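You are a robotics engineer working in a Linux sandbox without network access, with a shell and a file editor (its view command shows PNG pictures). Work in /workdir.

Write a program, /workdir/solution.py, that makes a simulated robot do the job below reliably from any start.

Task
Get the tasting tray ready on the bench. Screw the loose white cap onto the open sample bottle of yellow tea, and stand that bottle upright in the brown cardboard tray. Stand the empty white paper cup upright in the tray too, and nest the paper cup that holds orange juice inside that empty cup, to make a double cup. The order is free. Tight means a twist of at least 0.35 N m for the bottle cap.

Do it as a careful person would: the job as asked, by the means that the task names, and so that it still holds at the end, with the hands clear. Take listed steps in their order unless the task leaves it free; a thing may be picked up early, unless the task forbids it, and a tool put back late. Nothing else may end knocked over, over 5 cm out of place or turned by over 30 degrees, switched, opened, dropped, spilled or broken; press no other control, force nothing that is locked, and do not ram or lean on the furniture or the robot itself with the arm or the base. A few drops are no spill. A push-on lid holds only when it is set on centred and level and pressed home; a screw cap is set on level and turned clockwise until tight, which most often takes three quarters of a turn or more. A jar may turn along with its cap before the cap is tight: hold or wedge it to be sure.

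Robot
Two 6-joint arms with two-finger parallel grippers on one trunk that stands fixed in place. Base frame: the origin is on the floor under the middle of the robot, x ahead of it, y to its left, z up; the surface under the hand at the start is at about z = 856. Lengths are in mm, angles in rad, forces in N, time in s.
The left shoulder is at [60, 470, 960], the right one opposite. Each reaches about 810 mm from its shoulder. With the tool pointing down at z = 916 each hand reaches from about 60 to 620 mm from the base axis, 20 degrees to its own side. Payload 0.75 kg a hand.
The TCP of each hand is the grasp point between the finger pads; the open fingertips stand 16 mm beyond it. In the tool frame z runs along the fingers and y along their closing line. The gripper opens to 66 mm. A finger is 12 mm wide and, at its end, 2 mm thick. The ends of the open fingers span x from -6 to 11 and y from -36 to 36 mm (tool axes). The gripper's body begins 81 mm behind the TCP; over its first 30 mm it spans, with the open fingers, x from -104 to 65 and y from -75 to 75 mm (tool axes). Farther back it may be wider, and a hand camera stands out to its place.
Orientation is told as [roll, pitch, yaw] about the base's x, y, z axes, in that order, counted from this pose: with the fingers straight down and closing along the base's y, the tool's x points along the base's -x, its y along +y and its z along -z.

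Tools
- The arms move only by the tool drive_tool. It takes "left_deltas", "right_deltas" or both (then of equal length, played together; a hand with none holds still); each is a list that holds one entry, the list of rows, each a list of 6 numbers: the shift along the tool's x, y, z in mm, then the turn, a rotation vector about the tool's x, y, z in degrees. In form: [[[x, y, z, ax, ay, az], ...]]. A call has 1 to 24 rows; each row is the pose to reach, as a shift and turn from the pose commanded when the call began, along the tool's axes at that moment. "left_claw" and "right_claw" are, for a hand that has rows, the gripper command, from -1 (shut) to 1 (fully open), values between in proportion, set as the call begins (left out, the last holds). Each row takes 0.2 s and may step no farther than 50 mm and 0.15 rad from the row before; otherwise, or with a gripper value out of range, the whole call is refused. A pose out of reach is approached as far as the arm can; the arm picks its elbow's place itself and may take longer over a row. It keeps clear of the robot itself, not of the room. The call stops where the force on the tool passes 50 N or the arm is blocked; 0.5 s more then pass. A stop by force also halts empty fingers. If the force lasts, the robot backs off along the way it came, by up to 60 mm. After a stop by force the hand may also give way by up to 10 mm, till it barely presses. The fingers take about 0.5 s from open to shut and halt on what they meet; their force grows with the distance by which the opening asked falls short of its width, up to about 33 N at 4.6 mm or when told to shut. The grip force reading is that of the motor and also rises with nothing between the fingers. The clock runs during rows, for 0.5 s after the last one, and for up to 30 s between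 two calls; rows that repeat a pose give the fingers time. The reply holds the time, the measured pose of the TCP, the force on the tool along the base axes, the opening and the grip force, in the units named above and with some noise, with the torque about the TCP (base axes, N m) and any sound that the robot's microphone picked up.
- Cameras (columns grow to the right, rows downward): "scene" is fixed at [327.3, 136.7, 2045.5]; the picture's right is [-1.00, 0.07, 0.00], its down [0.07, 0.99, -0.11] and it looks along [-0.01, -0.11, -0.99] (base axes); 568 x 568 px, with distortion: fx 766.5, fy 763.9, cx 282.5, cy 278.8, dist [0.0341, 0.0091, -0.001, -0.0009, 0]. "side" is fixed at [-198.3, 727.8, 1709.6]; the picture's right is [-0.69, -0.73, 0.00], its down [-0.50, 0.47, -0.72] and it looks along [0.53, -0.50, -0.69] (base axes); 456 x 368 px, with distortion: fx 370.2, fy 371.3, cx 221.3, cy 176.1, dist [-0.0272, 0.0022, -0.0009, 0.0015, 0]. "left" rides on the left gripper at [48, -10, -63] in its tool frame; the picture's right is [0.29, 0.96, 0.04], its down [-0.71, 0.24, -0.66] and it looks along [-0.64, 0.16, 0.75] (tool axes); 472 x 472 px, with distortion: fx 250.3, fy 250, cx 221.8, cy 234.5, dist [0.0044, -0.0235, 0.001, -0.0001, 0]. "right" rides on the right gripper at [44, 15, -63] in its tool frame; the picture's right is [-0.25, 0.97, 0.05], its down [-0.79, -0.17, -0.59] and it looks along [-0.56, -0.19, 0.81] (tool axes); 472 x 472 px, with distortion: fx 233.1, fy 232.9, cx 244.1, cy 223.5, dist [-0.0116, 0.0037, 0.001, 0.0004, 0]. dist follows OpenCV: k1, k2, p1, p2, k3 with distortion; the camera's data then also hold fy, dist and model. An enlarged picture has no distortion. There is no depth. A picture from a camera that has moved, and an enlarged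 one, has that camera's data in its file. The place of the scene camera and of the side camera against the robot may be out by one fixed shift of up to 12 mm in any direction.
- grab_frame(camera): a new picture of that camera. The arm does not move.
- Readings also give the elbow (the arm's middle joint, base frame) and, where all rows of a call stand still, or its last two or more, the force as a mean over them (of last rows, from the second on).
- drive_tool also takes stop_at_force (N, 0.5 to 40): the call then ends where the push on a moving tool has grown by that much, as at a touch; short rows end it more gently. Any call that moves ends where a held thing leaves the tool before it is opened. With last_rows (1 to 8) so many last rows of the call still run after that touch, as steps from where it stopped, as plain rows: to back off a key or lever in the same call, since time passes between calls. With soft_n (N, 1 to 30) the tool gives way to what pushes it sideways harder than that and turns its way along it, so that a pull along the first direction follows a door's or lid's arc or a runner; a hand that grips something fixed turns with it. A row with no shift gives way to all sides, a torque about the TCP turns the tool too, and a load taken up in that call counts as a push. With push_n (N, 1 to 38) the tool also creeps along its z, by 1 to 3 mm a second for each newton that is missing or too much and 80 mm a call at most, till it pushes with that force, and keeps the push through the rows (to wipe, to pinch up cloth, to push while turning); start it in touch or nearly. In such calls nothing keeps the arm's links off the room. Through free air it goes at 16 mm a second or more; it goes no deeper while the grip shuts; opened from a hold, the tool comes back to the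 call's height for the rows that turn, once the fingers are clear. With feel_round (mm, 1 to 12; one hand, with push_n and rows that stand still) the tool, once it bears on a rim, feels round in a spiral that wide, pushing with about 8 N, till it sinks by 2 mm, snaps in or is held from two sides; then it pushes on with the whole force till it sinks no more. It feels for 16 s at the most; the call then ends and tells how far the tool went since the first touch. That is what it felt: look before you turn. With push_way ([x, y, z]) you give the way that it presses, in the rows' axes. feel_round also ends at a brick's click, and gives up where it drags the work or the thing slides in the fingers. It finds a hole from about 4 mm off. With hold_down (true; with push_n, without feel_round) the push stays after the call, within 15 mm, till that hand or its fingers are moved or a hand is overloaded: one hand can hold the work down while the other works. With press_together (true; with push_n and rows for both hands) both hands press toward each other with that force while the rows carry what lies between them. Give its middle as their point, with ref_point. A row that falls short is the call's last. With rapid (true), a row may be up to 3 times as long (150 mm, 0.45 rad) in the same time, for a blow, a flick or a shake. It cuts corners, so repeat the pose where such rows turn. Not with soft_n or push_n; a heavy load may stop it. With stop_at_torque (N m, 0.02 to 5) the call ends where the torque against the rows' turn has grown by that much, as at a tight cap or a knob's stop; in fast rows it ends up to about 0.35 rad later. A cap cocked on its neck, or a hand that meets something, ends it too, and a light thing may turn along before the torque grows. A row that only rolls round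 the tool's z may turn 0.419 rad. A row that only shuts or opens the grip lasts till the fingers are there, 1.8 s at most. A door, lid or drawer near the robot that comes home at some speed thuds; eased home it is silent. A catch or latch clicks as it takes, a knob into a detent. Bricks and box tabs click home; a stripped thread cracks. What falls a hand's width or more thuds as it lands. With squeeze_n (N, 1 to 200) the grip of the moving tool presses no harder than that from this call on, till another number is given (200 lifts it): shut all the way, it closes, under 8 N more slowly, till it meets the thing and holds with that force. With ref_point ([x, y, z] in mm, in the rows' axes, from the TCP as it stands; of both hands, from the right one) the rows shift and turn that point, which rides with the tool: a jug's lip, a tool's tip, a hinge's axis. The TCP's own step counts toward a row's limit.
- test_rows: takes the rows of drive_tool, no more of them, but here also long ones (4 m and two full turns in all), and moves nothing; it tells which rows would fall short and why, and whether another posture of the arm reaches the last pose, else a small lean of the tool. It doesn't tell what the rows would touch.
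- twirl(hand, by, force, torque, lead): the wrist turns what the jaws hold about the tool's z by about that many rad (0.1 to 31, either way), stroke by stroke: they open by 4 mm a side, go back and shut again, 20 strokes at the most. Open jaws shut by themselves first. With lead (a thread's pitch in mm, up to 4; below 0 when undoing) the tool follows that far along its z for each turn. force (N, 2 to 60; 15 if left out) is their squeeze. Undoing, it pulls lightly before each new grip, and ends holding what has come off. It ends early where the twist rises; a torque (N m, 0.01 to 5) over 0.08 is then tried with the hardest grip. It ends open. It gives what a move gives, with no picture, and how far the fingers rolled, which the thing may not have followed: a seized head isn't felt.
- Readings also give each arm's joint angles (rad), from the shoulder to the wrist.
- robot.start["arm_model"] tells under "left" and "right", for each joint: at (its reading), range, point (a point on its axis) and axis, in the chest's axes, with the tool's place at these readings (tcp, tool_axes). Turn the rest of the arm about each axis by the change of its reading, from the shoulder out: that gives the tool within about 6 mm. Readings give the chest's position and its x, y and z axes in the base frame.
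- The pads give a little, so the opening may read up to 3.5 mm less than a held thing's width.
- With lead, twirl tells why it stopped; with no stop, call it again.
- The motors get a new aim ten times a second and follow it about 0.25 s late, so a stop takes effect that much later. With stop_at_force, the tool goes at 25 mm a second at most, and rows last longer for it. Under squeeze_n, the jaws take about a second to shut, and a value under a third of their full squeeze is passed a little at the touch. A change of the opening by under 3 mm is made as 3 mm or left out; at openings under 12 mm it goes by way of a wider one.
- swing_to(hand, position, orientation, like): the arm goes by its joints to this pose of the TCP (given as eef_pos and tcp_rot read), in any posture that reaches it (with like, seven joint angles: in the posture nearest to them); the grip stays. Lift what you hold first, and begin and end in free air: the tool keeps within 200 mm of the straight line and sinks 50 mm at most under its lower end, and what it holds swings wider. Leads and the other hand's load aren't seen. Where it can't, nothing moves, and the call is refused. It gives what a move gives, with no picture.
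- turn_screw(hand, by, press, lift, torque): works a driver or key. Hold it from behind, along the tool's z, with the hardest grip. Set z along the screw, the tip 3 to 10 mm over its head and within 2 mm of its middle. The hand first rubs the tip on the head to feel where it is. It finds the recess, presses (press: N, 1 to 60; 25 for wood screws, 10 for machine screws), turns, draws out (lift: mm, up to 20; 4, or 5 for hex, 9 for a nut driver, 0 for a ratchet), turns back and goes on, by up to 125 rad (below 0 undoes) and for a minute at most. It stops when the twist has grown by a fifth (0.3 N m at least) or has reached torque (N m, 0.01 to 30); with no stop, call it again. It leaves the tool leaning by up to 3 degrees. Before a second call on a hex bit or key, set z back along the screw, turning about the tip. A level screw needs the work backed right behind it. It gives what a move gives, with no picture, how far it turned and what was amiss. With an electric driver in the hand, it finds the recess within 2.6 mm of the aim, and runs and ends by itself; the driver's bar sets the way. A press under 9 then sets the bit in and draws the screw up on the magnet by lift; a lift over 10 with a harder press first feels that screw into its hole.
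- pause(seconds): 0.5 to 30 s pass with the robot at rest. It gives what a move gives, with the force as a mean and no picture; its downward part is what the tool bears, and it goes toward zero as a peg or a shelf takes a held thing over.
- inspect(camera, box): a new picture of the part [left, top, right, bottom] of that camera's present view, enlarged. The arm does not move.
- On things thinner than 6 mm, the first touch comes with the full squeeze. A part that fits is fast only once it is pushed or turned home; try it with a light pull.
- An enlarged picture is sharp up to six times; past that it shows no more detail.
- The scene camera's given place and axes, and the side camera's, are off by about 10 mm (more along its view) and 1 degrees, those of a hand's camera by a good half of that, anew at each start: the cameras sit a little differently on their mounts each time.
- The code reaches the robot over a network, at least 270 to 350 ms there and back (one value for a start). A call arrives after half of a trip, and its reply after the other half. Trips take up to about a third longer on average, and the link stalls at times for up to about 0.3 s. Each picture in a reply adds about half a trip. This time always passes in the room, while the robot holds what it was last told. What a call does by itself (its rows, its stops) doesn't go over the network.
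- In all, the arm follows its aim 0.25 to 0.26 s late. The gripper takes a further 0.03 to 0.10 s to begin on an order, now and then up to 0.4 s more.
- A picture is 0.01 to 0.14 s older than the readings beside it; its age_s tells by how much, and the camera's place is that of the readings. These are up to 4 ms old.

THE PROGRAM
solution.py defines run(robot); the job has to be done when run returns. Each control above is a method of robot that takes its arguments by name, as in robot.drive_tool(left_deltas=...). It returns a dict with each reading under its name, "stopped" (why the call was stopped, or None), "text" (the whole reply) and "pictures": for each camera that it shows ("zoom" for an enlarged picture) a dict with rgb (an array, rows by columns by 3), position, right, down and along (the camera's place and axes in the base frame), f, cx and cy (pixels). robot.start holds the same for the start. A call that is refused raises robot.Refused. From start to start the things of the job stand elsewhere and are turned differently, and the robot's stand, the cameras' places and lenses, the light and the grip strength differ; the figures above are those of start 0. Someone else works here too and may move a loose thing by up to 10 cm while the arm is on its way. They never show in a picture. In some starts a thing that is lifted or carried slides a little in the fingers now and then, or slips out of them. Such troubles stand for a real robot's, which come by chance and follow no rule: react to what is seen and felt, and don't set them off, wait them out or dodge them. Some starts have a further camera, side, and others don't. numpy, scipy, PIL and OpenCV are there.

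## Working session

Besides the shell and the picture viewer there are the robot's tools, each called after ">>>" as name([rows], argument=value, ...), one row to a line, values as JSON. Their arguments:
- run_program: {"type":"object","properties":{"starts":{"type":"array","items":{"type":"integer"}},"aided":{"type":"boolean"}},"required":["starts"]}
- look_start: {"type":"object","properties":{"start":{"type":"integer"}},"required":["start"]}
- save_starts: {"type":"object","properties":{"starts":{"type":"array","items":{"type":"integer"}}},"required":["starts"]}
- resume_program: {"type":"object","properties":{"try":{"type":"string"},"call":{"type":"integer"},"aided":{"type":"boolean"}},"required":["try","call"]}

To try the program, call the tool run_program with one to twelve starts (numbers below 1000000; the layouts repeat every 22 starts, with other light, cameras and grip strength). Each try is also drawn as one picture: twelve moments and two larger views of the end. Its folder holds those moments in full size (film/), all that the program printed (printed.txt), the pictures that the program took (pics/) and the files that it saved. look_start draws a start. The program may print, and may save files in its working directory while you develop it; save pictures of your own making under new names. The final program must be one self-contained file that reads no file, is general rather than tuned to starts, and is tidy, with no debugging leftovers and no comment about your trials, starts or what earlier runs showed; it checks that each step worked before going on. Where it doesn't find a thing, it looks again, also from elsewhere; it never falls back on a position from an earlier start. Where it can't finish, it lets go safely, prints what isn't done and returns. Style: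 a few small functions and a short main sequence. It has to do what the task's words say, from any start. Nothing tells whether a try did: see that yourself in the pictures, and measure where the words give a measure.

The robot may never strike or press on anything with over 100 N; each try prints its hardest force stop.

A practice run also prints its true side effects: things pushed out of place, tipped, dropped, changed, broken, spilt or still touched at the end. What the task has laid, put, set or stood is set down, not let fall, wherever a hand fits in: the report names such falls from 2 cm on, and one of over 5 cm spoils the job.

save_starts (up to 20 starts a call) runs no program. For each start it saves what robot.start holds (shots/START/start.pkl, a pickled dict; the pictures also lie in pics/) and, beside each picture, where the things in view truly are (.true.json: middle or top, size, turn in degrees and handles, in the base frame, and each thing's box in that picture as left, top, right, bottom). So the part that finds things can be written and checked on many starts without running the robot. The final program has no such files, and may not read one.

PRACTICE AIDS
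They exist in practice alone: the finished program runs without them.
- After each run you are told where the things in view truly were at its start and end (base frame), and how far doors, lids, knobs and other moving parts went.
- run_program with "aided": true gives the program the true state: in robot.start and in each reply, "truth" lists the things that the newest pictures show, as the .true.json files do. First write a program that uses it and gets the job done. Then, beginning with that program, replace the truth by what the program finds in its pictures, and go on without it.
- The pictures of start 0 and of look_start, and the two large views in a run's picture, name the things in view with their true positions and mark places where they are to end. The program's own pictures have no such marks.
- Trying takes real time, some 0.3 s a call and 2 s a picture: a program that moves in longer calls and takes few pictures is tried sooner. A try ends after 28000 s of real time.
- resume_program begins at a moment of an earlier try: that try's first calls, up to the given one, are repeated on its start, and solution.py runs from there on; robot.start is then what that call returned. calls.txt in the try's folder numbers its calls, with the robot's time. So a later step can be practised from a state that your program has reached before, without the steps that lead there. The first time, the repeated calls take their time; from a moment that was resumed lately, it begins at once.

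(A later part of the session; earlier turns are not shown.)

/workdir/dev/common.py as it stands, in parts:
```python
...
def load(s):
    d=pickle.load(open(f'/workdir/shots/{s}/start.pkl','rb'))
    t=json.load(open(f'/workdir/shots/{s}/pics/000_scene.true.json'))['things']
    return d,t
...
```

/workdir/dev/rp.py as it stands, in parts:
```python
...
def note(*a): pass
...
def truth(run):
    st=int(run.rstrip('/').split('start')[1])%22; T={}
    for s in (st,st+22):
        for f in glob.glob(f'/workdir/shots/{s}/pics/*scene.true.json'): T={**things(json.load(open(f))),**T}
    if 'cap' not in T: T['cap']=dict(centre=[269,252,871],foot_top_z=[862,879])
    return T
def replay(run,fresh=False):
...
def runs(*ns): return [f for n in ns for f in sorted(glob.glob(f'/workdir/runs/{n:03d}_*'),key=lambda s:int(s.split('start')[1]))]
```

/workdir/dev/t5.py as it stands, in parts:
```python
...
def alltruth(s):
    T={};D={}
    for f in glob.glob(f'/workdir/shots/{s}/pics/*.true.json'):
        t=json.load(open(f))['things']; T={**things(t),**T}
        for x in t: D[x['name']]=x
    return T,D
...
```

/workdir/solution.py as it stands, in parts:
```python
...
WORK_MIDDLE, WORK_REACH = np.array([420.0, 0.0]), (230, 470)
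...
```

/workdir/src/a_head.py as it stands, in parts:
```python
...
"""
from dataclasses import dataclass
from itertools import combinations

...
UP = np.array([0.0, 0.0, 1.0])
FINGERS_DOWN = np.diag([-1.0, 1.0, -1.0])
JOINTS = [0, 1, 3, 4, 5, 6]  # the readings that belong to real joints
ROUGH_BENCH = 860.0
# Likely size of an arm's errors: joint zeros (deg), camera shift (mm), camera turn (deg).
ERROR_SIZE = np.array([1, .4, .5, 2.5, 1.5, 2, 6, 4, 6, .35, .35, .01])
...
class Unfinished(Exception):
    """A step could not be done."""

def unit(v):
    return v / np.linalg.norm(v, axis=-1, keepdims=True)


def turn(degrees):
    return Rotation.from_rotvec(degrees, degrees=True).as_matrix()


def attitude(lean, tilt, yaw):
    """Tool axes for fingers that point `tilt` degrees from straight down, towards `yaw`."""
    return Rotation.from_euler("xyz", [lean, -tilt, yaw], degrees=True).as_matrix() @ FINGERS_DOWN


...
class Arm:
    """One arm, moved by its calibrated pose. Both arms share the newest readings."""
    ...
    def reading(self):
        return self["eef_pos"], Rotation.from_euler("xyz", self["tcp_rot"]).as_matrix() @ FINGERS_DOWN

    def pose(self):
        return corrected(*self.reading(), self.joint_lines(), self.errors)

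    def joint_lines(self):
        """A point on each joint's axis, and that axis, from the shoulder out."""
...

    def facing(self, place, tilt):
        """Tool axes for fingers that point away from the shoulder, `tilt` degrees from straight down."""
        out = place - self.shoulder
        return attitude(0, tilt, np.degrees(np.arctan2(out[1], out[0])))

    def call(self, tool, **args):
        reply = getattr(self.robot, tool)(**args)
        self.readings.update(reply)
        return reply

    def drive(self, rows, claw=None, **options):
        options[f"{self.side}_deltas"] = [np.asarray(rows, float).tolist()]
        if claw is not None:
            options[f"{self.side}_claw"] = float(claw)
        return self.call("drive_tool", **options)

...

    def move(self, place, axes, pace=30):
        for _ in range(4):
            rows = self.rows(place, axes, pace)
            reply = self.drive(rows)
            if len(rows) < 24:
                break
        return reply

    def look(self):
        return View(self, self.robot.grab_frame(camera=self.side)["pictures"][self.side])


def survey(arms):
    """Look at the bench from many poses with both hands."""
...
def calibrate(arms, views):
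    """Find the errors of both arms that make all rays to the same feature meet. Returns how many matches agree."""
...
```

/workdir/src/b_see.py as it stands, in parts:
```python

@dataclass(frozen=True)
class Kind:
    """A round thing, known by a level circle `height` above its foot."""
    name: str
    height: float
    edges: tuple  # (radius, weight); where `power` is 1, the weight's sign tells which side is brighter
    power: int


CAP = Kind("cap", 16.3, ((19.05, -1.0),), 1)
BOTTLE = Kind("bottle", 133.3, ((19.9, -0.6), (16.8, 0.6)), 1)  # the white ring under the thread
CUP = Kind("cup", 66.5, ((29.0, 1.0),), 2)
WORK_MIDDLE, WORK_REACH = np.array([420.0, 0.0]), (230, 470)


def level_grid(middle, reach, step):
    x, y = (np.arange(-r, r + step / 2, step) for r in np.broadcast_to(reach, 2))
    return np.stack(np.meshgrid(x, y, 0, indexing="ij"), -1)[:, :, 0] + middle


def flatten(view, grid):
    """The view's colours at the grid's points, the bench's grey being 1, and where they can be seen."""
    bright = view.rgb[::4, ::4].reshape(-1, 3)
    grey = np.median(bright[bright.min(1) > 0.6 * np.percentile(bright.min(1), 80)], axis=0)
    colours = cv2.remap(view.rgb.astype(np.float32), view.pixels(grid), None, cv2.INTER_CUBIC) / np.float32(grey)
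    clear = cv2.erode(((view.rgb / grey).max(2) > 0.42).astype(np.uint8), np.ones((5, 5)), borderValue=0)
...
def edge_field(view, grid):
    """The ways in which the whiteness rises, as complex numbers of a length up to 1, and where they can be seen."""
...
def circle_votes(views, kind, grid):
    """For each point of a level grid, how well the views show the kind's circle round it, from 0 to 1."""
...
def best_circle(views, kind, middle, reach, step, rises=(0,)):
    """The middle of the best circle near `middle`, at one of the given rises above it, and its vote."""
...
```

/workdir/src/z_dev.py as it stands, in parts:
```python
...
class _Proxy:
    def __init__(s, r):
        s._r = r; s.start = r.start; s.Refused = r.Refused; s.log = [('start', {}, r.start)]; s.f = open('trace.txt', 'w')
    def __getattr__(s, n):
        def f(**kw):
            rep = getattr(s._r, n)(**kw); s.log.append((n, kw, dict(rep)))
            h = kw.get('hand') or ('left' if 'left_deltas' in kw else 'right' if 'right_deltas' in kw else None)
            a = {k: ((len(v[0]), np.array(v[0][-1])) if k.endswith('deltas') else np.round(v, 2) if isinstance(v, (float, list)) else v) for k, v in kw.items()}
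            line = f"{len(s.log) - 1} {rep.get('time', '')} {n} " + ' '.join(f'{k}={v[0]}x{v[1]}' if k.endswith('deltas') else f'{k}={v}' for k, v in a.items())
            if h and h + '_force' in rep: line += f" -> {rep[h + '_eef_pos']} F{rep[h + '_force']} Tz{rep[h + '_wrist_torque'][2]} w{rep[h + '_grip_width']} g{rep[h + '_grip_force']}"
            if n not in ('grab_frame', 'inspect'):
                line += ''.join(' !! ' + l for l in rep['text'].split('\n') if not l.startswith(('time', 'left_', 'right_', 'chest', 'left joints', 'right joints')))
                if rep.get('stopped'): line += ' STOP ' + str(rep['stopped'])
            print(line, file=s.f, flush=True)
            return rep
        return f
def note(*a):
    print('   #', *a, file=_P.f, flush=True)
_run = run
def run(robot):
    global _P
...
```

View /workdir/dev/v.png

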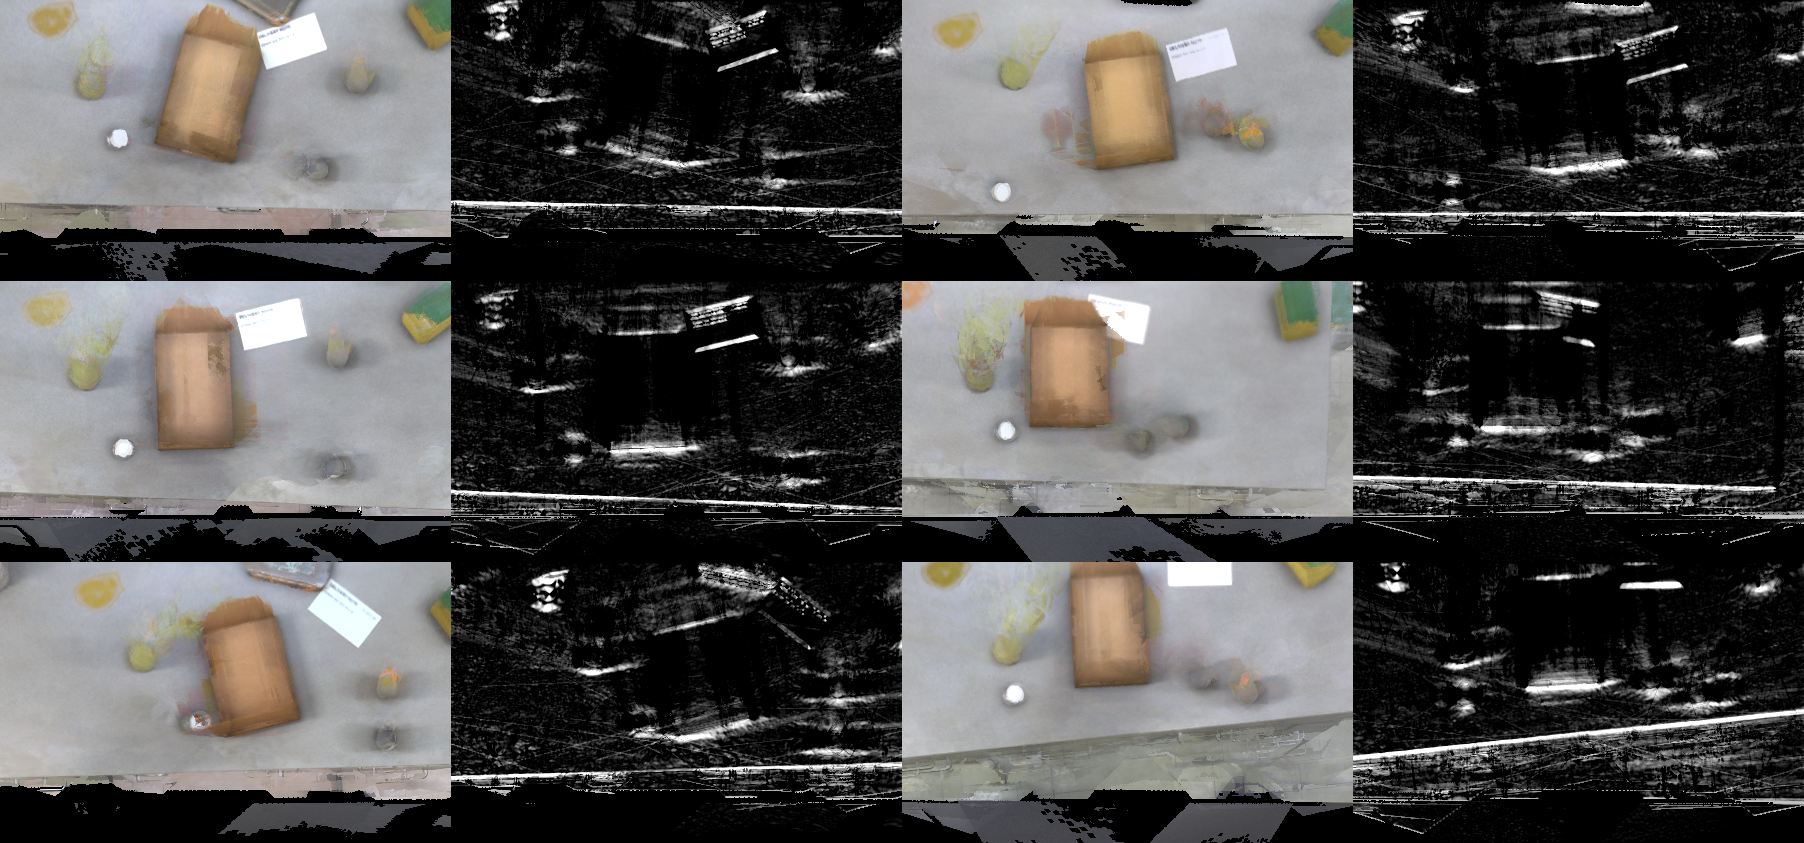

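```bash
cd /workdir && python - <<'E'
s=open('src/a_head.py').read()
i=s.index('    def facing(self'); j=s.index('    def call(self')
s=s[:i]+'''    def facing(self, place, tilt, swivel=0):
        """Tool axes for fingers that point `tilt` degrees from straight down, `swivel` degrees off the arm's line."""
        out = place - self.shoulder
        return attitude(0, tilt, np.degrees(np.arctan2(out[1], out[0])) + swivel)

    def strain(self, place, axes, bend=1):
        """Above 0 where a pose stretches the arm far, or doesn't bend the wrist down (1) or up (-1)."""
        out = place - HAND_LENGTH * axes[:, 2] - self.shoulder
        stretch = np.linalg.norm(out)
        dip = np.arccos(min(stretch / ARM_LENGTH, 1)) - np.arcsin(out[2] / stretch)
        under_forearm = -np.cos(dip) * UP - np.sin(dip) * unit(out * LEVEL)
        return excess(stretch, 545, 12) + excess(0.25, bend * under_forearm @ axes[:, 2], 0.06)

'''+s[j:]
i=s.index('    def move(self'); j=s.index('    def look(self')
s=s[:i]+'''    def move(self, place, axes=None, pace=25):
        axes = self.pose()[1] if axes is None else axes
        for _ in range(4):
            rows = self.rows(place, axes, pace)
            stopped = self.drive(rows)["stopped"]
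            require(not stopped, f"the {self.side} hand was held up ({stopped})")
            if len(rows) < 24:
                break

    def nudge(self, place, slack=(0.8, 0.8, 1.5)):
        """Take up what the soft joints have left of a move. The shoulder sticks most, so the wrist leans instead."""
        for _ in range(5):
            miss = place - self.pose()[0]
            if (np.abs(miss) < slack).all():
                break
            miss[np.abs(miss) < np.multiply(slack, 0.5)] = 0
            (here, axes), (points, lines) = self.reading(), self.joint_lines()
            effects = np.delete(np.c_[np.cross(lines, here - points), np.degrees(lines)], 1, 0).T
            weights = np.repeat([1, 0.3], 3)[:, None]
            step = effects @ np.linalg.lstsq(effects * weights, np.r_[miss, 0, 0, 0], rcond=0.01)[0]
            self.drive([(step.reshape(2, 3) @ axes).ravel() * part for part in (0.5, 1)])

    def approach(self, place, way=-UP, slack=(0.8, 0.8, 1.5)):
        """Ease the last stretch along `way`, keeping to the line."""
        for short in (22, 8):
            self.move(place - short * way, pace=6)
            self.nudge(place - way * ((place - self.pose()[0]) @ way), (1.5, 1.5, 3))
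        self.move(place, pace=3)
        self.nudge(place, slack)

    def swing(self, place, axes):
        """Go by the joints, for ways on which the wrist passes through straight."""
        like = self["joint angles"] * [1, 1, 1, 1, 0, 0, 0]
        angles = Rotation.from_matrix(axes @ FINGERS_DOWN).as_euler("xyz")
        self.call("swing_to", hand=self.side, position=place.tolist(), orientation=angles.tolist(), like=like.tolist())

    def grip(self, width, squeeze, name):
        self.drive(STILL, -1, squeeze_n=squeeze)
        self.check_grip(width, name)

    def check_grip(self, width, name):
        require(abs(self["grip_width"] - width) < 6, f"the {name} is not in the {self.side} hand")

    def release(self):
        self.drive(STILL, 1)

'''+s[j:]
s=s.replace('''FINGERS_DOWN = np''','''LEVEL = 1 - UP
STILL = [[0] * 6]
FINGERS_DOWN = np''').replace('ROUGH_BENCH = 860.0\n','ARM_LENGTH, HAND_LENGTH = 606.0, 200.0  # shoulder to wrist, wrist to TCP\nROUGH_BENCH = 860.0\n')
s=s.replace('''def unit(v):''','''def require(condition, trouble):
    if not condition:
        raise Unfinished(trouble)


def excess(value, limit, scale):
    return (np.maximum(value - limit, 0) / scale) ** 2


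def unit(v):''')
open('src/a_head.py','w').write(s)

s=open('src/b_see.py').read()
i=s.index('WORK_MIDDLE, WORK')
s='''

@dataclass(frozen=True)
class Thing:
    """A round thing. It is seen by a level circle `mark` above its foot."""
    name: str
    height: float
    radius: float
    mark: float
    edges: tuple  # (radius, weight); where `power` is 1, a weight above 0 means brighter outside
    power: int
    sure: float  # the least vote for its circle
    hold: float  # the height at which it is gripped
    ahead: float  # how far beyond the TCP the fingers grip it
    width: float
    squeeze: float


CAP = Thing("cap", 16.3, 20, 16.3, ((19.05, -1.0),), 1, 0.6, 11, 9, 38, 12)
BOTTLE = Thing("bottle", 146, 29, 133.3, ((19.9, -0.6), (16.8, 0.6)), 1, 0.36, 139, 3, 35, 18)
CAPPED = Thing("capped bottle", 150, 29, 150, ((19.05, 1.0),), 2, 0.4, 143, 3, 38, 18)
EMPTY = Thing("empty cup", 66.5, 29.5, 66.5, ((29.0, 1.0),), 2, 0.38, 65, 2, 56, 5)
JUICE = replace(EMPTY, name="juice cup")
TRAY_FLOOR, TRAY_RIM = 4.5, 56.0
'''+s[i:].replace('kind','thing').replace("the thing's circle","the thing's circle")+'''

def holds_juice(views, rim):
    """Whether the views into a cup show orange."""
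    orange, sight = 0, 1e-6
    for view in views:
        colours, seen = flatten(view, level_grid(rim - 12 * UP, 14, 2))
        weight = seen * unit(view.place - rim)[2] ** 4
        orange += (weight * (colours[..., 2] < 0.5 * colours[..., 0])).sum()
        sight += weight.sum()
    return orange / sight > 0.15


def find(views, thing, middle, reach):
    """The foot of the thing, if it stands within `reach` of `middle` and about level with it."""
    grid = level_grid(middle + thing.mark * UP, np.add(reach, thing.radius + 3), 1.25)
    votes = circle_votes(views, thing, grid) * (np.abs(grid - middle)[..., :2] <= reach).all(2)
    for _ in range(3):
        peak = grid[np.unravel_index(votes.argmax(), votes.shape)]
        votes[np.linalg.norm(grid - peak, axis=2) < 30] = 0
        mark, vote = best_circle(views, thing, peak, 3, 0.5)
        note("find", thing.name, mark, "vote %.2f" % vote, "views", len(views))
        if vote > thing.sure and (thing not in (EMPTY, JUICE) or holds_juice(views, mark) == (thing is JUICE)):
            return mark - thing.mark * UP
        if votes.max() < thing.sure / 2:
            break
    return None


def brown_share(views, grid):
    """For each point on the bench, the share of views that show cardboard there and at rim height above it."""
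    brown, sight = 0, 0
    for view in views:
        colours, seen = map(np.array, zip(*(flatten(view, grid + rise * UP) for rise in (2, TRAY_RIM - 2))))
        red, green, blue = np.moveaxis(colours, -1, 0)
        brown = brown + ((blue < 0.75 * red) & (green < 0.9 * red) & (seen > 0)).all(0)
        sight = sight + seen.all(0)
    return brown / (sight + 0.05 * len(views))


def find_tray(views, level):
    """The tray's middle, its two level axes and its half sizes along them."""
    grid = level_grid(np.r_[WORK_MIDDLE, level], (320, 420), 2)
    mask = cv2.morphologyEx(np.uint8(brown_share(views, grid) > 0.5), cv2.MORPH_OPEN, np.ones((9, 9)))
    outlines = cv2.findContours(mask, cv2.RETR_EXTERNAL, cv2.CHAIN_APPROX_NONE)[0]
    require(outlines, "the tray was not found")
    columns, rows = max(outlines, key=cv2.contourArea)[:, 0].T
    middle, size, yaw = cv2.minAreaRect(np.float32(grid[rows, columns, :2]))
    require(min(size) > 110, "the tray was not found")
    return np.r_[middle, level], turn(yaw * UP)[:, :2], np.divide(size, 2)


def find_front(views, level):
    """The bench's front edge, as the slope and offset of x over y."""
    grid = level_grid(np.array([290, 50, level]), (170, 300), 2)
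    fields, seen = map(np.array, zip(*(edge_field(view, grid) for view in views)))
    strength = (fields ** 2).real.sum(0) / (seen.sum(0) + 2)
    x, y = grid[:, 0, 0], grid[0, :, 1]

    def vote(line):
        rows = np.searchsorted(x, np.polyval(line, y)).clip(0, len(x) - 1)
        return np.percentile(strength[rows, np.arange(len(y))], 35)

    return max(product(np.arange(-0.25, 0.25, 0.006), x), key=vote)
'''
open('src/b_see.py','w').write(s)
s=open('src/a_head.py').read().replace("import dataclass\n","import dataclass, replace\n").replace("import combinations","import combinations, product")
open('src/a_head.py','w').write(s)
E
cat > src/c_plan.py <<'E'


# The open hand in slices across the tool's z: z, least x, greatest x, half width along y.
HAND_SLICES = [(16, -6, 6, 39), (-10, -11, 11, 46), (-35, -17, 17, 53), (-60, -21, 21, 58), (-60, 20, 58, 28),
               (-75, 20, 70, 28), (-81, -18, 18, 77), (-100, -104, 0, 28), (-140, -104, 30, 30), (-200, -30, 30, 35)]
HAND = np.array([(x, y, z) for z, low, high, half in HAND_SLICES
                 for x in np.linspace(low, high, 4) for y in np.linspace(-half, half, 7)])
SWIVELS = np.arange(-90, 91, 15)
STEADY_HEIGHT, STEADY_TILT, STEADY_RUN = 78.0, 83.0, 65.0  # how the right hand comes to the bottle's body


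class Bench:
    """Where everything was last seen, and the room that this leaves."""

    def __init__(self):
        self.level, self.front, self.tray, self.feet = ROUGH_BENCH, None, None, {}

    def outside_tray(self, points):
        middle, axes, half = self.tray
        beyond = np.abs((points - middle) @ axes) - half
        return np.linalg.norm(np.maximum(beyond, 0), axis=-1) + np.minimum(beyond.max(-1), 0)

    def gap(self, points, *but):
        """How far the points keep from the tray's walls and from the things, `but` for some."""
        gaps = [np.maximum(np.abs(self.outside_tray(points)) - 3, points[..., 2] - self.level - TRAY_RIM - 5)]
        for thing, foot in self.feet.items():
            if thing not in but:
                off = points - foot
                gaps.append(np.maximum(np.hypot(off[..., 0], off[..., 1]) - thing.radius, off[..., 2] - thing.height))
        return np.min(gaps)

    def trouble(self, arm, place, axes, *but, bend=1):
        return arm.strain(place, axes, bend) + excess(14, self.gap(place + HAND @ axes.T, *but), 4)

    def free_spots(self, thing):
        """Places on the bench, in front of the left arm, where the thing has room to stand."""
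        spots = level_grid(np.array([360, 150, self.level]), (140, 230), 10).reshape(-1, 3)
        room = np.minimum(spots[:, 0] - np.polyval(self.front, spots[:, 1]) - 8, self.outside_tray(spots))
        spots = [spot for spot in spots[room > thing.radius + 18] if self.gap(spot, thing, CAP) > thing.radius + 15]
        require(spots, f"there is no room for the {thing.name}")
        return spots


def grip_place(thing, foot, axes):
    return foot + thing.hold * UP - thing.ahead * axes[:, 2]


def best_swivel(bench, arm, thing, foot, tilt, lift, *but):
    """The least trouble of gripping a thing at `foot` and lifting it, and the tool axes for that."""
    def trouble(swivel):
        axes = arm.facing(foot, tilt, swivel)
        place = grip_place(thing, foot, axes)
        return bench.trouble(arm, place, axes, thing, *but) + arm.strain(place + lift * UP, axes) + abs(swivel) / 90

    swivel = min(SWIVELS, key=trouble)
    return trouble(swivel), arm.facing(foot, tilt, swivel)


def plan_carry(bench, arm, thing, goal, lift, *but):
    """Tool axes for taking a thing and for setting it down, with one tilt, so that it stays upright."""
    plans = []
    for tilt in range(0, 61, 5):
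        (first, take), (second, leave) = (best_swivel(bench, arm, thing, foot, tilt, lift, *skip)
                                          for foot, skip in ((bench.feet[thing], ()), (goal, but)))
        plans.append((first + second + abs(tilt - 15) / 30, take, leave, tilt))
    note("plan", thing.name, [(round(p[0], 1), p[3]) for p in sorted(plans, key=lambda p: p[0])[:1]])
    return min(plans, key=lambda plan: plan[0])[1:3]


def plan_tray(bench, left, right, cup=None):
    """Places in the tray for the cups and for the bottle: apart, and each as near its arm as may be."""
    spots = level_grid(bench.tray[0] + TRAY_FLOOR * UP, 90, 4).reshape(-1, 3)
    cups = spots[bench.outside_tray(spots) < -52] if cup is None else cup[None]
    bottles = spots[bench.outside_tray(spots) < -45]
    far = [np.linalg.norm((places - arm.shoulder) * LEVEL, axis=1) for places, arm in ((cups, right), (bottles, left))]
    crowded = excess(90, np.linalg.norm(cups[:, None] - bottles, axis=2), 0.5)
    cost = excess(far[0], 520, 30)[:, None] + excess(far[1], 520, 30) + crowded
    i, j = np.unravel_index(cost.argmin(), cost.shape)
    return cups[i], bottles[j]


def plan_steady(bench, right, foot):
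    """The least trouble of sliding the right hand round a bottle at `foot`, and the tool axes for that."""
    def trouble(axes):
        return max(bench.trouble(right, foot + STEADY_HEIGHT * UP - back * axes[:, 2], axes, BOTTLE, CAPPED, CAP, bend=-1)
                   for back in (0, STEADY_RUN / 2, STEADY_RUN))

    choices = [(trouble(axes) + abs(swivel) / 40, axes)
               for swivel in (0, -15, -30) for axes in [right.facing(foot, STEADY_TILT, swivel)]]
    return min(choices, key=lambda choice: choice[0])


def plan_meeting(bench, left, right):
    """A place for the bottle where the right hand can hold it and the left one can turn its cap."""
    def trouble(spot):
        above = left.strain(spot + 200 * UP, FINGERS_DOWN)
        cap_in_way = np.linalg.norm(spot - bench.feet[CAP]) < 110
        way = np.linalg.norm(spot - bench.feet[BOTTLE])
        return plan_steady(bench, right, spot)[0] + above + 0.7 * cap_in_way + way / 300

    spot = min(bench.free_spots(BOTTLE), key=trouble)
    note("meeting", spot, "%.1f" % trouble(spot))
    return spot


def plan_aside(bench, left, meeting):
    """A place for the cap, out of the bottle's way and easy to reach from straight above."""
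    def trouble(spot):
        near = min(np.linalg.norm(spot - meeting), np.linalg.norm(spot - bench.feet[BOTTLE]) + 30)
        way = np.linalg.norm(spot - bench.feet[CAP])
        return (left.strain(spot + 200 * UP, FINGERS_DOWN) + excess(135, near, 10) +
                excess(70, bench.outside_tray(spot), 10) + way / 300)

    return min(bench.free_spots(CAP), key=trouble)
E
cat > dev/t14.py <<'E'
import sys; sys.path.insert(0,'dev')
import rp
from rp import *
from t5 import alltruth
out=[]
rp.note=lambda *a: out.append(' '.join(map(str,a)).replace('np.float64',''))
L,(left,right),V=replay(runs(6)[0]); ims=[]
for s in range(22):
    T,D=alltruth(s); T={**truth(f'start{s}'),**T}; z=T['tray']['foot_top_z'][0]; b=Bench(); b.level=z; t=time.time(); out.clear()
    b.tray=(np.r_[T['tray']['centre'][:2],z],turn(T['tray']['yaw']*UP)[:,:2],np.array(T['tray']['size'][:2])/2)
    x=[x for n,x in D.items() if 'drawer' in n][0]; h=np.array(x['handles'][0]); a=np.array(x['axis']); e=h-25*a; k=-a[1]/a[0]; b.front=(k,e[0]-k*e[1])
    b.feet={K:np.r_[T[n]['centre'][:2],z] for K,n in((CAP,'cap'),(BOTTLE,'bottle'),(EMPTY,'cup1'),(JUICE,'cup2'))}; f0=dict(b.feet)
    c,bo=plan_tray(b,left,right); plan_carry(b,right,EMPTY,c,85); b.feet[EMPTY]=c; plan_carry(b,right,JUICE,c+15*UP,85,EMPTY); b.feet[JUICE]=c+7*UP
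    M=plan_meeting(b,left,right); A=None
    if np.linalg.norm(M-b.feet[CAP])<110 or best_swivel(b,left,CAP,b.feet[CAP],0,80,BOTTLE)[0]>1.5:
        A=plan_aside(b,left,M); plan_carry(b,left,CAP,A,50); b.feet[CAP]=A
    plan_carry(b,left,BOTTLE,M,45); b.feet[BOTTLE]=M; ax=plan_steady(b,right,M)[1]; plan_carry(b,left,BOTTLE,bo,85)
    print(s,'|'.join(out).replace('plan ',''),'%.1fs'%(time.time()-t))
    im=np.full((560,900,3),255,np.uint8); P=lambda p:(int(450-p[1]),int(700-p[0]))
    x=T['tray']; cv2.polylines(im,[np.array([P(p) for p in cv2.boxPoints((x['centre'][:2],x['size'][:2],x['yaw']))])],True,(150,90,20),3)
    cv2.line(im,P((np.polyval(b.front,-500),-500)),P((np.polyval(b.front,500),500)),(0,0,0),2)
    for K,col,gs in((BOTTLE,(170,170,0),[M,bo]),(CAP,(0,160,0),[A]),(EMPTY,(100,100,100),[c]),(JUICE,(255,140,0),[])):
        cv2.circle(im,P(f0[K]),int(K.radius),col,-1)
        for g in gs:
            if g is not None: cv2.circle(im,P(g),int(K.radius),col,4)
    for p in M+HAND@ax.T: cv2.circle(im,P(p),2,(255,0,0),-1)
    cv2.putText(im,str(s),(10,50),0,1.5,(0,0,0),3); cv2.rectangle(im,(0,0),(899,559),(0,0,0),2); ims.append(cv2.resize(im,None,fx=.4,fy=.4,interpolation=cv2.INTER_AREA))
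ims+=[ims[0]*0]*2
cv2.imwrite('dev/v.png',np.vstack([np.hstack(ims[k:k+4]) for k in range(0,24,4)])[:,:,::-1])
E
python dev/t14.py
```

```text
0 empty cup [((0.8), 35)]|juice cup [((0.8), 40)]|meeting [310. 130. 856.] 1.1|bottle [((0.0), 15)]|bottle [((0.3), 25)] 0.4s
1 empty cup [((0.5), 30)]|juice cup [((0.6), 30)]|meeting [290. 160. 855.] 1.1|bottle [((0.0), 15)]|bottle [((0.5), 30)] 0.5s
2 empty cup [((0.9), 30)]|juice cup [((0.7), 35)]|meeting [380. 200. 869.] 0.3|bottle [((0.0), 15)]|bottle [((0.8), 40)] 0.6s
3 empty cup [((0.5), 30)]|juice cup [((0.7), 35)]|meeting [310. 230. 852.] 1.4|cap [((0.0), 15)]|bottle [((0.0), 15)]|bottle [((0.7), 35)] 0.5s
4 empty cup [((0.6), 30)]|juice cup [((0.7), 35)]|meeting [280. 220. 859.] 1.7|cap [((0.2), 20)]|bottle [((0.0), 15)]|bottle [((0.5), 30)] 0.6s
5 empty cup [((0.3), 25)]|juice cup [((0.3), 25)]|meeting [260.  90. 856.] 1.0|bottle [((0.0), 15)]|bottle [((0.7), 35)] 0.5s
6 empty cup [((0.2), 20)]|juice cup [((0.3), 25)]|meeting [340. 190. 851.] 0.4|bottle [((0.0), 15)]|bottle [((0.8), 40)] 0.6s
7 empty cup [((0.5), 30)]|juice cup [((0.7), 35)]|meeting [380. 200. 868.] 0.9|cap [((1.4), 20)]|bottle [((0.0), 15)]|bottle [((1.0), 45)] 0.5s
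8 empty cup [((0.3), 25)]|juice cup [((0.4), 25)]|meeting [360. 210. 858.] 1.2|cap [((0.0), 15)]|bottle [((0.0), 15)]|bottle [((1.0), 45)] 0.7s
9 empty cup [((0.5), 30)]|juice cup [((0.6), 30)]|meeting [400. 190. 850.] 0.2|bottle [((0.0), 15)]|bottle [((1.0), 45)] 0.5s
10 empty cup [((0.0), 15)]|juice cup [((0.2), 20)]|meeting [280. 140. 862.] 1.2|bottle [((0.0), 15)]|bottle [((0.8), 40)] 0.6s
11 empty cup [((0.4), 25)]|juice cup [((0.5), 30)]|meeting [290. 230. 854.] 0.5|bottle [((0.0), 15)]|bottle [((0.5), 30)] 0.6s
12 empty cup [((0.3), 20)]|juice cup [((0.3), 25)]|meeting [290. 230. 867.] 1.2|cap [((0.0), 15)]|bottle [((0.0), 15)]|bottle [((0.7), 35)] 0.6s
13 empty cup [((5.0), 45)]|juice cup [((1.8), 50)]|meeting [310. 220. 864.] 1.6|cap [((0.0), 15)]|bottle [((0.0), 15)]|bottle [((0.4), 25)] 0.5s
14 empty cup [((0.0), 15)]|juice cup [((0.0), 15)]|meeting [370. 150. 864.] 0.4|bottle [((0.5), 30)]|bottle [((1.2), 50)] 0.7s
15 empty cup [((0.2), 20)]|juice cup [((0.3), 25)]|meeting [380. 200. 858.] 1.0|cap [((0.0), 15)]|bottle [((0.0), 15)]|bottle [((1.2), 50)] 0.7s
16 empty cup [((2.3), 40)]|juice cup [((1.3), 45)]|meeting [350. 210. 866.] 1.2|cap [((0.3), 15)]|bottle [((0.0), 15)]|bottle [((1.2), 50)] 0.5s
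17 empty cup [((1.2), 35)]|juice cup [((0.8), 40)]|meeting [330. 210. 868.] 1.6|cap [((0.2), 20)]|bottle [((0.0), 15)]|bottle [((0.5), 30)] 0.5s
18 empty cup [((0.0), 15)]|juice cup [((0.0), 15)]|meeting [360. 210. 859.] 0.2|bottle [((0.0), 15)]|bottle [((0.8), 40)] 0.7s
19 empty cup [((0.2), 15)]|juice cup [((0.0), 15)]|meeting [400. 180. 868.] 0.3|cap [((0.0), 15)]|bottle [((0.2), 20)]|bottle [((1.7), 55)] 0.6s
20 empty cup [((0.9), 35)]|juice cup [((0.7), 35)]|meeting [360. 210. 855.] 1.0|cap [((0.0), 15)]|bottle [((0.0), 15)]|bottle [((0.7), 35)] 0.7s
21 empty cup [((1.9), 40)]|juice cup [((1.2), 45)]|meeting [310. 220. 857.] 1.9|cap [((0.0), 15)]|bottle [((0.0), 15)]|bottle [((0.5), 30)] 0.5s
```

View /workdir/dev/v.png

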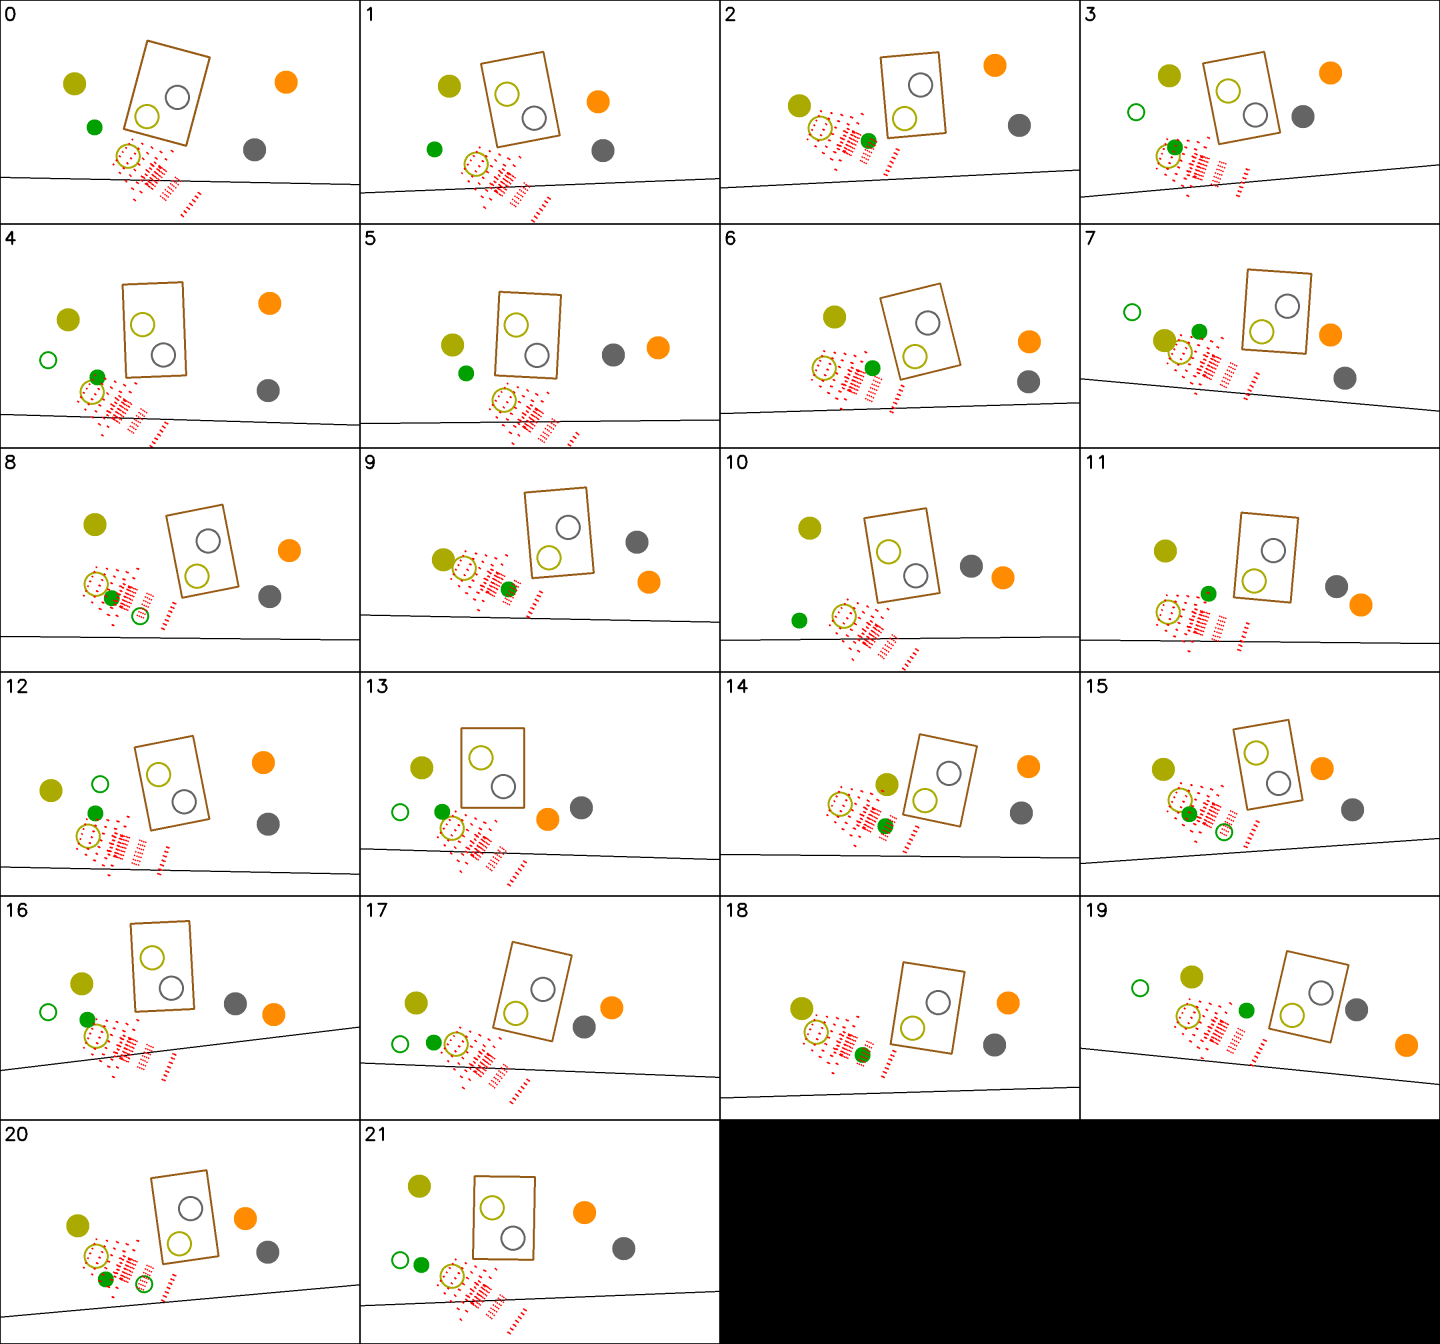

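```bash
cd /workdir && sed -i 's/= 78.0, 83.0, 65.0/= 86.0, 83.0, 65.0/' src/c_plan.py && cat > src/d_job.py <<'E'


def look_around(bench, views, things):
    """Find the tray and the given things anew."""
    bench.tray = find_tray(views, bench.level)
    for thing in things:
        bench.feet[thing] = find(views, thing, np.r_[WORK_MIDDLE, bench.level], WORK_REACH)
        require(bench.feet[thing] is not None, f"the {thing.name} was not found")


def get_ready(arms):
    views, bench = survey(arms), Bench()
    note("matches", calibrate(arms, views))
    np.save("err.npy", [arm.errors for arm in arms])
    top = best_circle(views, CAP, np.r_[WORK_MIDDLE, ROUGH_BENCH + CAP.mark], WORK_REACH, 2, (-12, -4, 4, 12))[0]
    bench.level = best_circle(views[::2], CAP, top, 8, 0.5, np.arange(-7, 7.1, 0.5))[0][2] - CAP.mark
    bench.front = find_front(views, bench.level)
    look_around(bench, views, (CAP, BOTTLE, EMPTY, JUICE))
    note(bench.level, np.array(bench.front) * [100, 1], bench.tray[0], bench.tray[2])
    return bench


def travel(bench, arm, place, axes, load=None):
    """Up, across and down: as low as leaves room for the hand and for what it carries."""
    here, now = arm.pose()
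    parts = np.linspace(0, 1, 16)[:, None]
    body = HAND @ (now @ turn(parts * Rotation.from_matrix(now.T @ axes).as_rotvec(degrees=True))).transpose(0, 2, 1)
    if load:
        rim = turn(np.arange(0, 360, 30)[:, None] * UP) @ [load.radius, 0, -load.hold - load.ahead]
        body = np.concatenate([body, np.tile(rim, (len(parts), 1, 1))], 1)
    for level in min(here[2], place[2]) + np.arange(0, 220, 5):
        start, end = (np.r_[point[:2], max(point[2], level)] for point in (here, place))
        if bench.gap((start + parts * (end - start))[:, None] + body - 10 * UP, load) > 14:
            break
    if start[2] > here[2] + 2:
        arm.move(start, now, 12)
        arm.nudge(start, (6, 6, 5))
    arm.move(end, axes, 15 if load else 25)
    if end[2] > place[2] + 2:
        arm.nudge(end, (3, 3, 10))
    arm.move(place, axes, 10)


def park(bench, arm, load=None):
    place = np.array([280, 360 * arm.sign, bench.level + 235])
    travel(bench, arm, place, arm.facing(place, 0), load)


def locate(bench, views, thing, reach=12):
    foot = find(views, thing, bench.feet[thing], reach)
    require(foot is not None, f"the {thing.name} is not where it was")
    note("moved", foot - bench.feet[thing])
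    bench.feet[thing] = foot
    return foot


def pick(bench, arm, thing, axes):
    travel(bench, arm, grip_place(thing, bench.feet[thing], axes) + 50 * UP, axes)
    place = grip_place(thing, locate(bench, [arm.look()], thing), axes)
    arm.approach(place)
    arm.look()
    arm.grip(thing.width, thing.squeeze, thing.name)
    arm.look()
    arm.move(place + 30 * UP, axes, 6)
    arm.nudge(place + 30 * UP, (6, 6, 5))
    arm.check_grip(thing.width, thing.name)
    arm.look()


def put(bench, arm, thing, foot, axes):
    place = grip_place(thing, foot, axes)
    arm.approach(place, slack=(2, 2, 3))
    arm.check_grip(thing.width, thing.name)
    arm.look()
    arm.release()
    bench.feet[thing] = foot
    arm.move(place + 50 * UP, axes, 8)


def carry(bench, arm, thing, goal):
    take, leave = plan_carry(bench, arm, thing, goal, 85 if bench.outside_tray(goal) < 0 else 45)
    pick(bench, arm, thing, take)
    travel(bench, arm, grip_place(thing, goal, leave) + 30 * UP, leave, thing)
    arm.look()
    put(bench, arm, thing, goal, leave)
    locate(bench, [arm.look()], thing)


def nest(bench, arm):
    take, leave = plan_carry(bench, arm, JUICE, bench.feet[EMPTY] + 18 * UP, 75, EMPTY)
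    pick(bench, arm, JUICE, take)
    travel(bench, arm, grip_place(JUICE, bench.feet[EMPTY], leave) + 88 * UP, leave, JUICE)
    foot = locate(bench, [arm.look()], EMPTY)
    arm.nudge(grip_place(JUICE, foot, leave) + 85 * UP, (1.5, 1.5, 8))
    put(bench, arm, JUICE, foot + 18 * UP, leave)
    bench.feet[JUICE] = foot + 7 * UP
    locate(bench, [arm.look()], JUICE)


def steady(bench, right):
    """Hold the standing bottle by its body."""
    foot = bench.feet[BOTTLE]
    axes = right.facing(foot, 35)
    travel(bench, right, foot + 200 * UP - 130 * unit(axes[:, 2] * LEVEL), axes)
    place = locate(bench, [right.look()], BOTTLE) + STEADY_HEIGHT * UP
    axes = plan_steady(bench, right, foot)[1]
    start = place - STEADY_RUN * axes[:, 2]
    right.swing(start + 90 * UP - 40 * axes[:, 2], axes)
    right.move(start + 50 * UP, axes, 10)
    right.move(start, axes, 6)
    right.nudge(start, (2, 2, 3))
    right.approach(place, axes[:, 2], (1, 1, 3))
    right.look()
    right.grip(56, 22, BOTTLE.name)
    right.look()


def leave_bottle(bench, right):
    right.release()
    place, axes = right.pose()
    start = place - STEADY_RUN * axes[:, 2]
    right.move(start + 10 * UP, axes, 8)
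    right.move(start + 100 * UP - 40 * axes[:, 2], axes, 12)
    place = np.array([300, -150, bench.level + 240])
    right.swing(place, right.facing(place, 20))


def screw_on(bench, left):
    top = best_circle([left.look()], replace(CAP, edges=CAPPED.edges, power=2), left.pose()[0] - 4 * UP, 5, .25, np.arange(-6, 6, .5))
    off = left.pose()[1].T @ (top[0] - left.pose()[0]); note('held', off, top[1])
    axes = left.facing(bench.feet[BOTTLE], 0, 150)
    travel(bench, left, grip_place(CAP, bench.feet[BOTTLE] + (BOTTLE.height + 35) * UP, axes), axes, CAP)
    mouth = locate(bench, [left.look()], BOTTLE) + BOTTLE.height * UP
    place = grip_place(CAP, mouth, axes)
    left.approach(place + 3 * UP, slack=(0.5, 0.5, 1.5))
    left.look()
    left.move(place - 12 * UP, pace=2)
    left.look()
    note('sunk', place - left.pose()[0])
    if left.pose()[0][2] > place[2] - 6:
        left.drive(STILL * 2, push_n=8, feel_round=4)
        left.look()
        note('sunk', place - left.pose()[0])
    require(left.pose()[0][2] < place[2] - 6, "the cap did not go onto the neck")
    left.drive([[0, 0, 0, 0, 0, 13 * k] for k in range(1, 25)], push_n=4, stop_at_torque=0.3)
    left.look()
    left.call("twirl", hand=left.side, by=9, force=20, torque=0.55, lead=3)
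    left.look()
    left.release()
    left.move(place + 45 * UP, pace=8)
    bench.feet[CAPPED] = bench.feet.pop(BOTTLE)
    del bench.feet[CAP]
    locate(bench, [left.look()], CAPPED)


def run(robot):
    readings = dict(robot.start)
    left, right = arms = [Arm(robot, side, readings) for side in ("left", "right")]
    try:
        bench = get_ready(arms)
        carry(bench, right, EMPTY, plan_tray(bench, left, right)[0])
        nest(bench, right)
        park(bench, right)
        meeting = plan_meeting(bench, left, right)
        if np.linalg.norm(meeting - bench.feet[CAP]) < 110 or best_swivel(bench, left, CAP, bench.feet[CAP], 0, 80, BOTTLE)[0] > 1.5:
            carry(bench, left, CAP, plan_aside(bench, left, meeting))
        carry(bench, left, BOTTLE, meeting)
        pick(bench, left, CAP, best_swivel(bench, left, CAP, bench.feet[CAP], 0, 80)[1])
        park(bench, left, CAP)
        steady(bench, right)
        screw_on(bench, left)
        park(bench, left)
        leave_bottle(bench, right)
        carry(bench, left, CAPPED, plan_tray(bench, left, right, bench.feet[EMPTY])[1])
        park(bench, left)
    except Unfinished as trouble:
        print("not done:", trouble)
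E
python - <<'E'
s=open('/workdir/src/z_dev.py').read()
s=s.replace("""            print(line, file=s.f, flush=True)
""","""            print(line, file=s.f, flush=True)
            for x in (rep.get('truth') or []) if n == 'grab_frame' else []:
                if x['name'] in ('tea sample bottle', 'paper tasting cup', 'cardboard delivery tray') or (x['name'] == 'bottle cap' and x['centre'][1] < 420 and x['centre'][0] < 560):
                    t = f"   T {x['name'].split()[-1]} {[int(c) for c in x['centre']]} yaw {x.get('yaw')} tilt {x.get('tilt')} foot {x['foot_top_z'][0]}"
                    if t not in s.seen: s.seen.add(t); print(t, file=s.f, flush=True)
""").replace("s._r = r;","s._r = r; s.seen = set();")
s=s.replace("_run = run\n","""def _wrap(name):
    g = getattr(Arm, name)
    def f(self, place, *a, **k):
        r = g(self, place, *a, **k); note(name, 'err', self.pose()[0] - place, 'q', self['joint angles'][4:]); return r
    setattr(Arm, name, f)
_wrap('move'); _wrap('nudge')
def _say(name):
    g = globals()[name]
    def f(*a, **k):
        note('==', name, *[x.name for x in a if isinstance(x, Thing)]); return g(*a, **k)
    globals()[name] = f
for _n in ('pick', 'put', 'travel', 'steady', 'screw_on', 'leave_bottle'): _say(_n)
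_run = run
""")
s=s.replace("for k, v in a.items())","for k, v in a.items()).replace('_deltas=', ' ')")
open('/workdir/src/z_dev.py','w').write(s)
s=open('/workdir/src/a_head.py').read()
s=s.replace('''    def move(self, place, axes=None, pace=25):
        axes = self.pose()[1] if axes is None else axes
''','''    def move(self, place, axes=None, pace=25):
        axes = self.pose()[1] if axes is None else axes
''')
open('/workdir/src/a_head.py','w').write(s)
E
cat > dev/b.sh <<'E'
cd /workdir; cat src/[a-z]_*.py > solution.py; python -c "exec(open('solution.py').read())"
E
sh dev/b.sh
```

```text
(no output)
```

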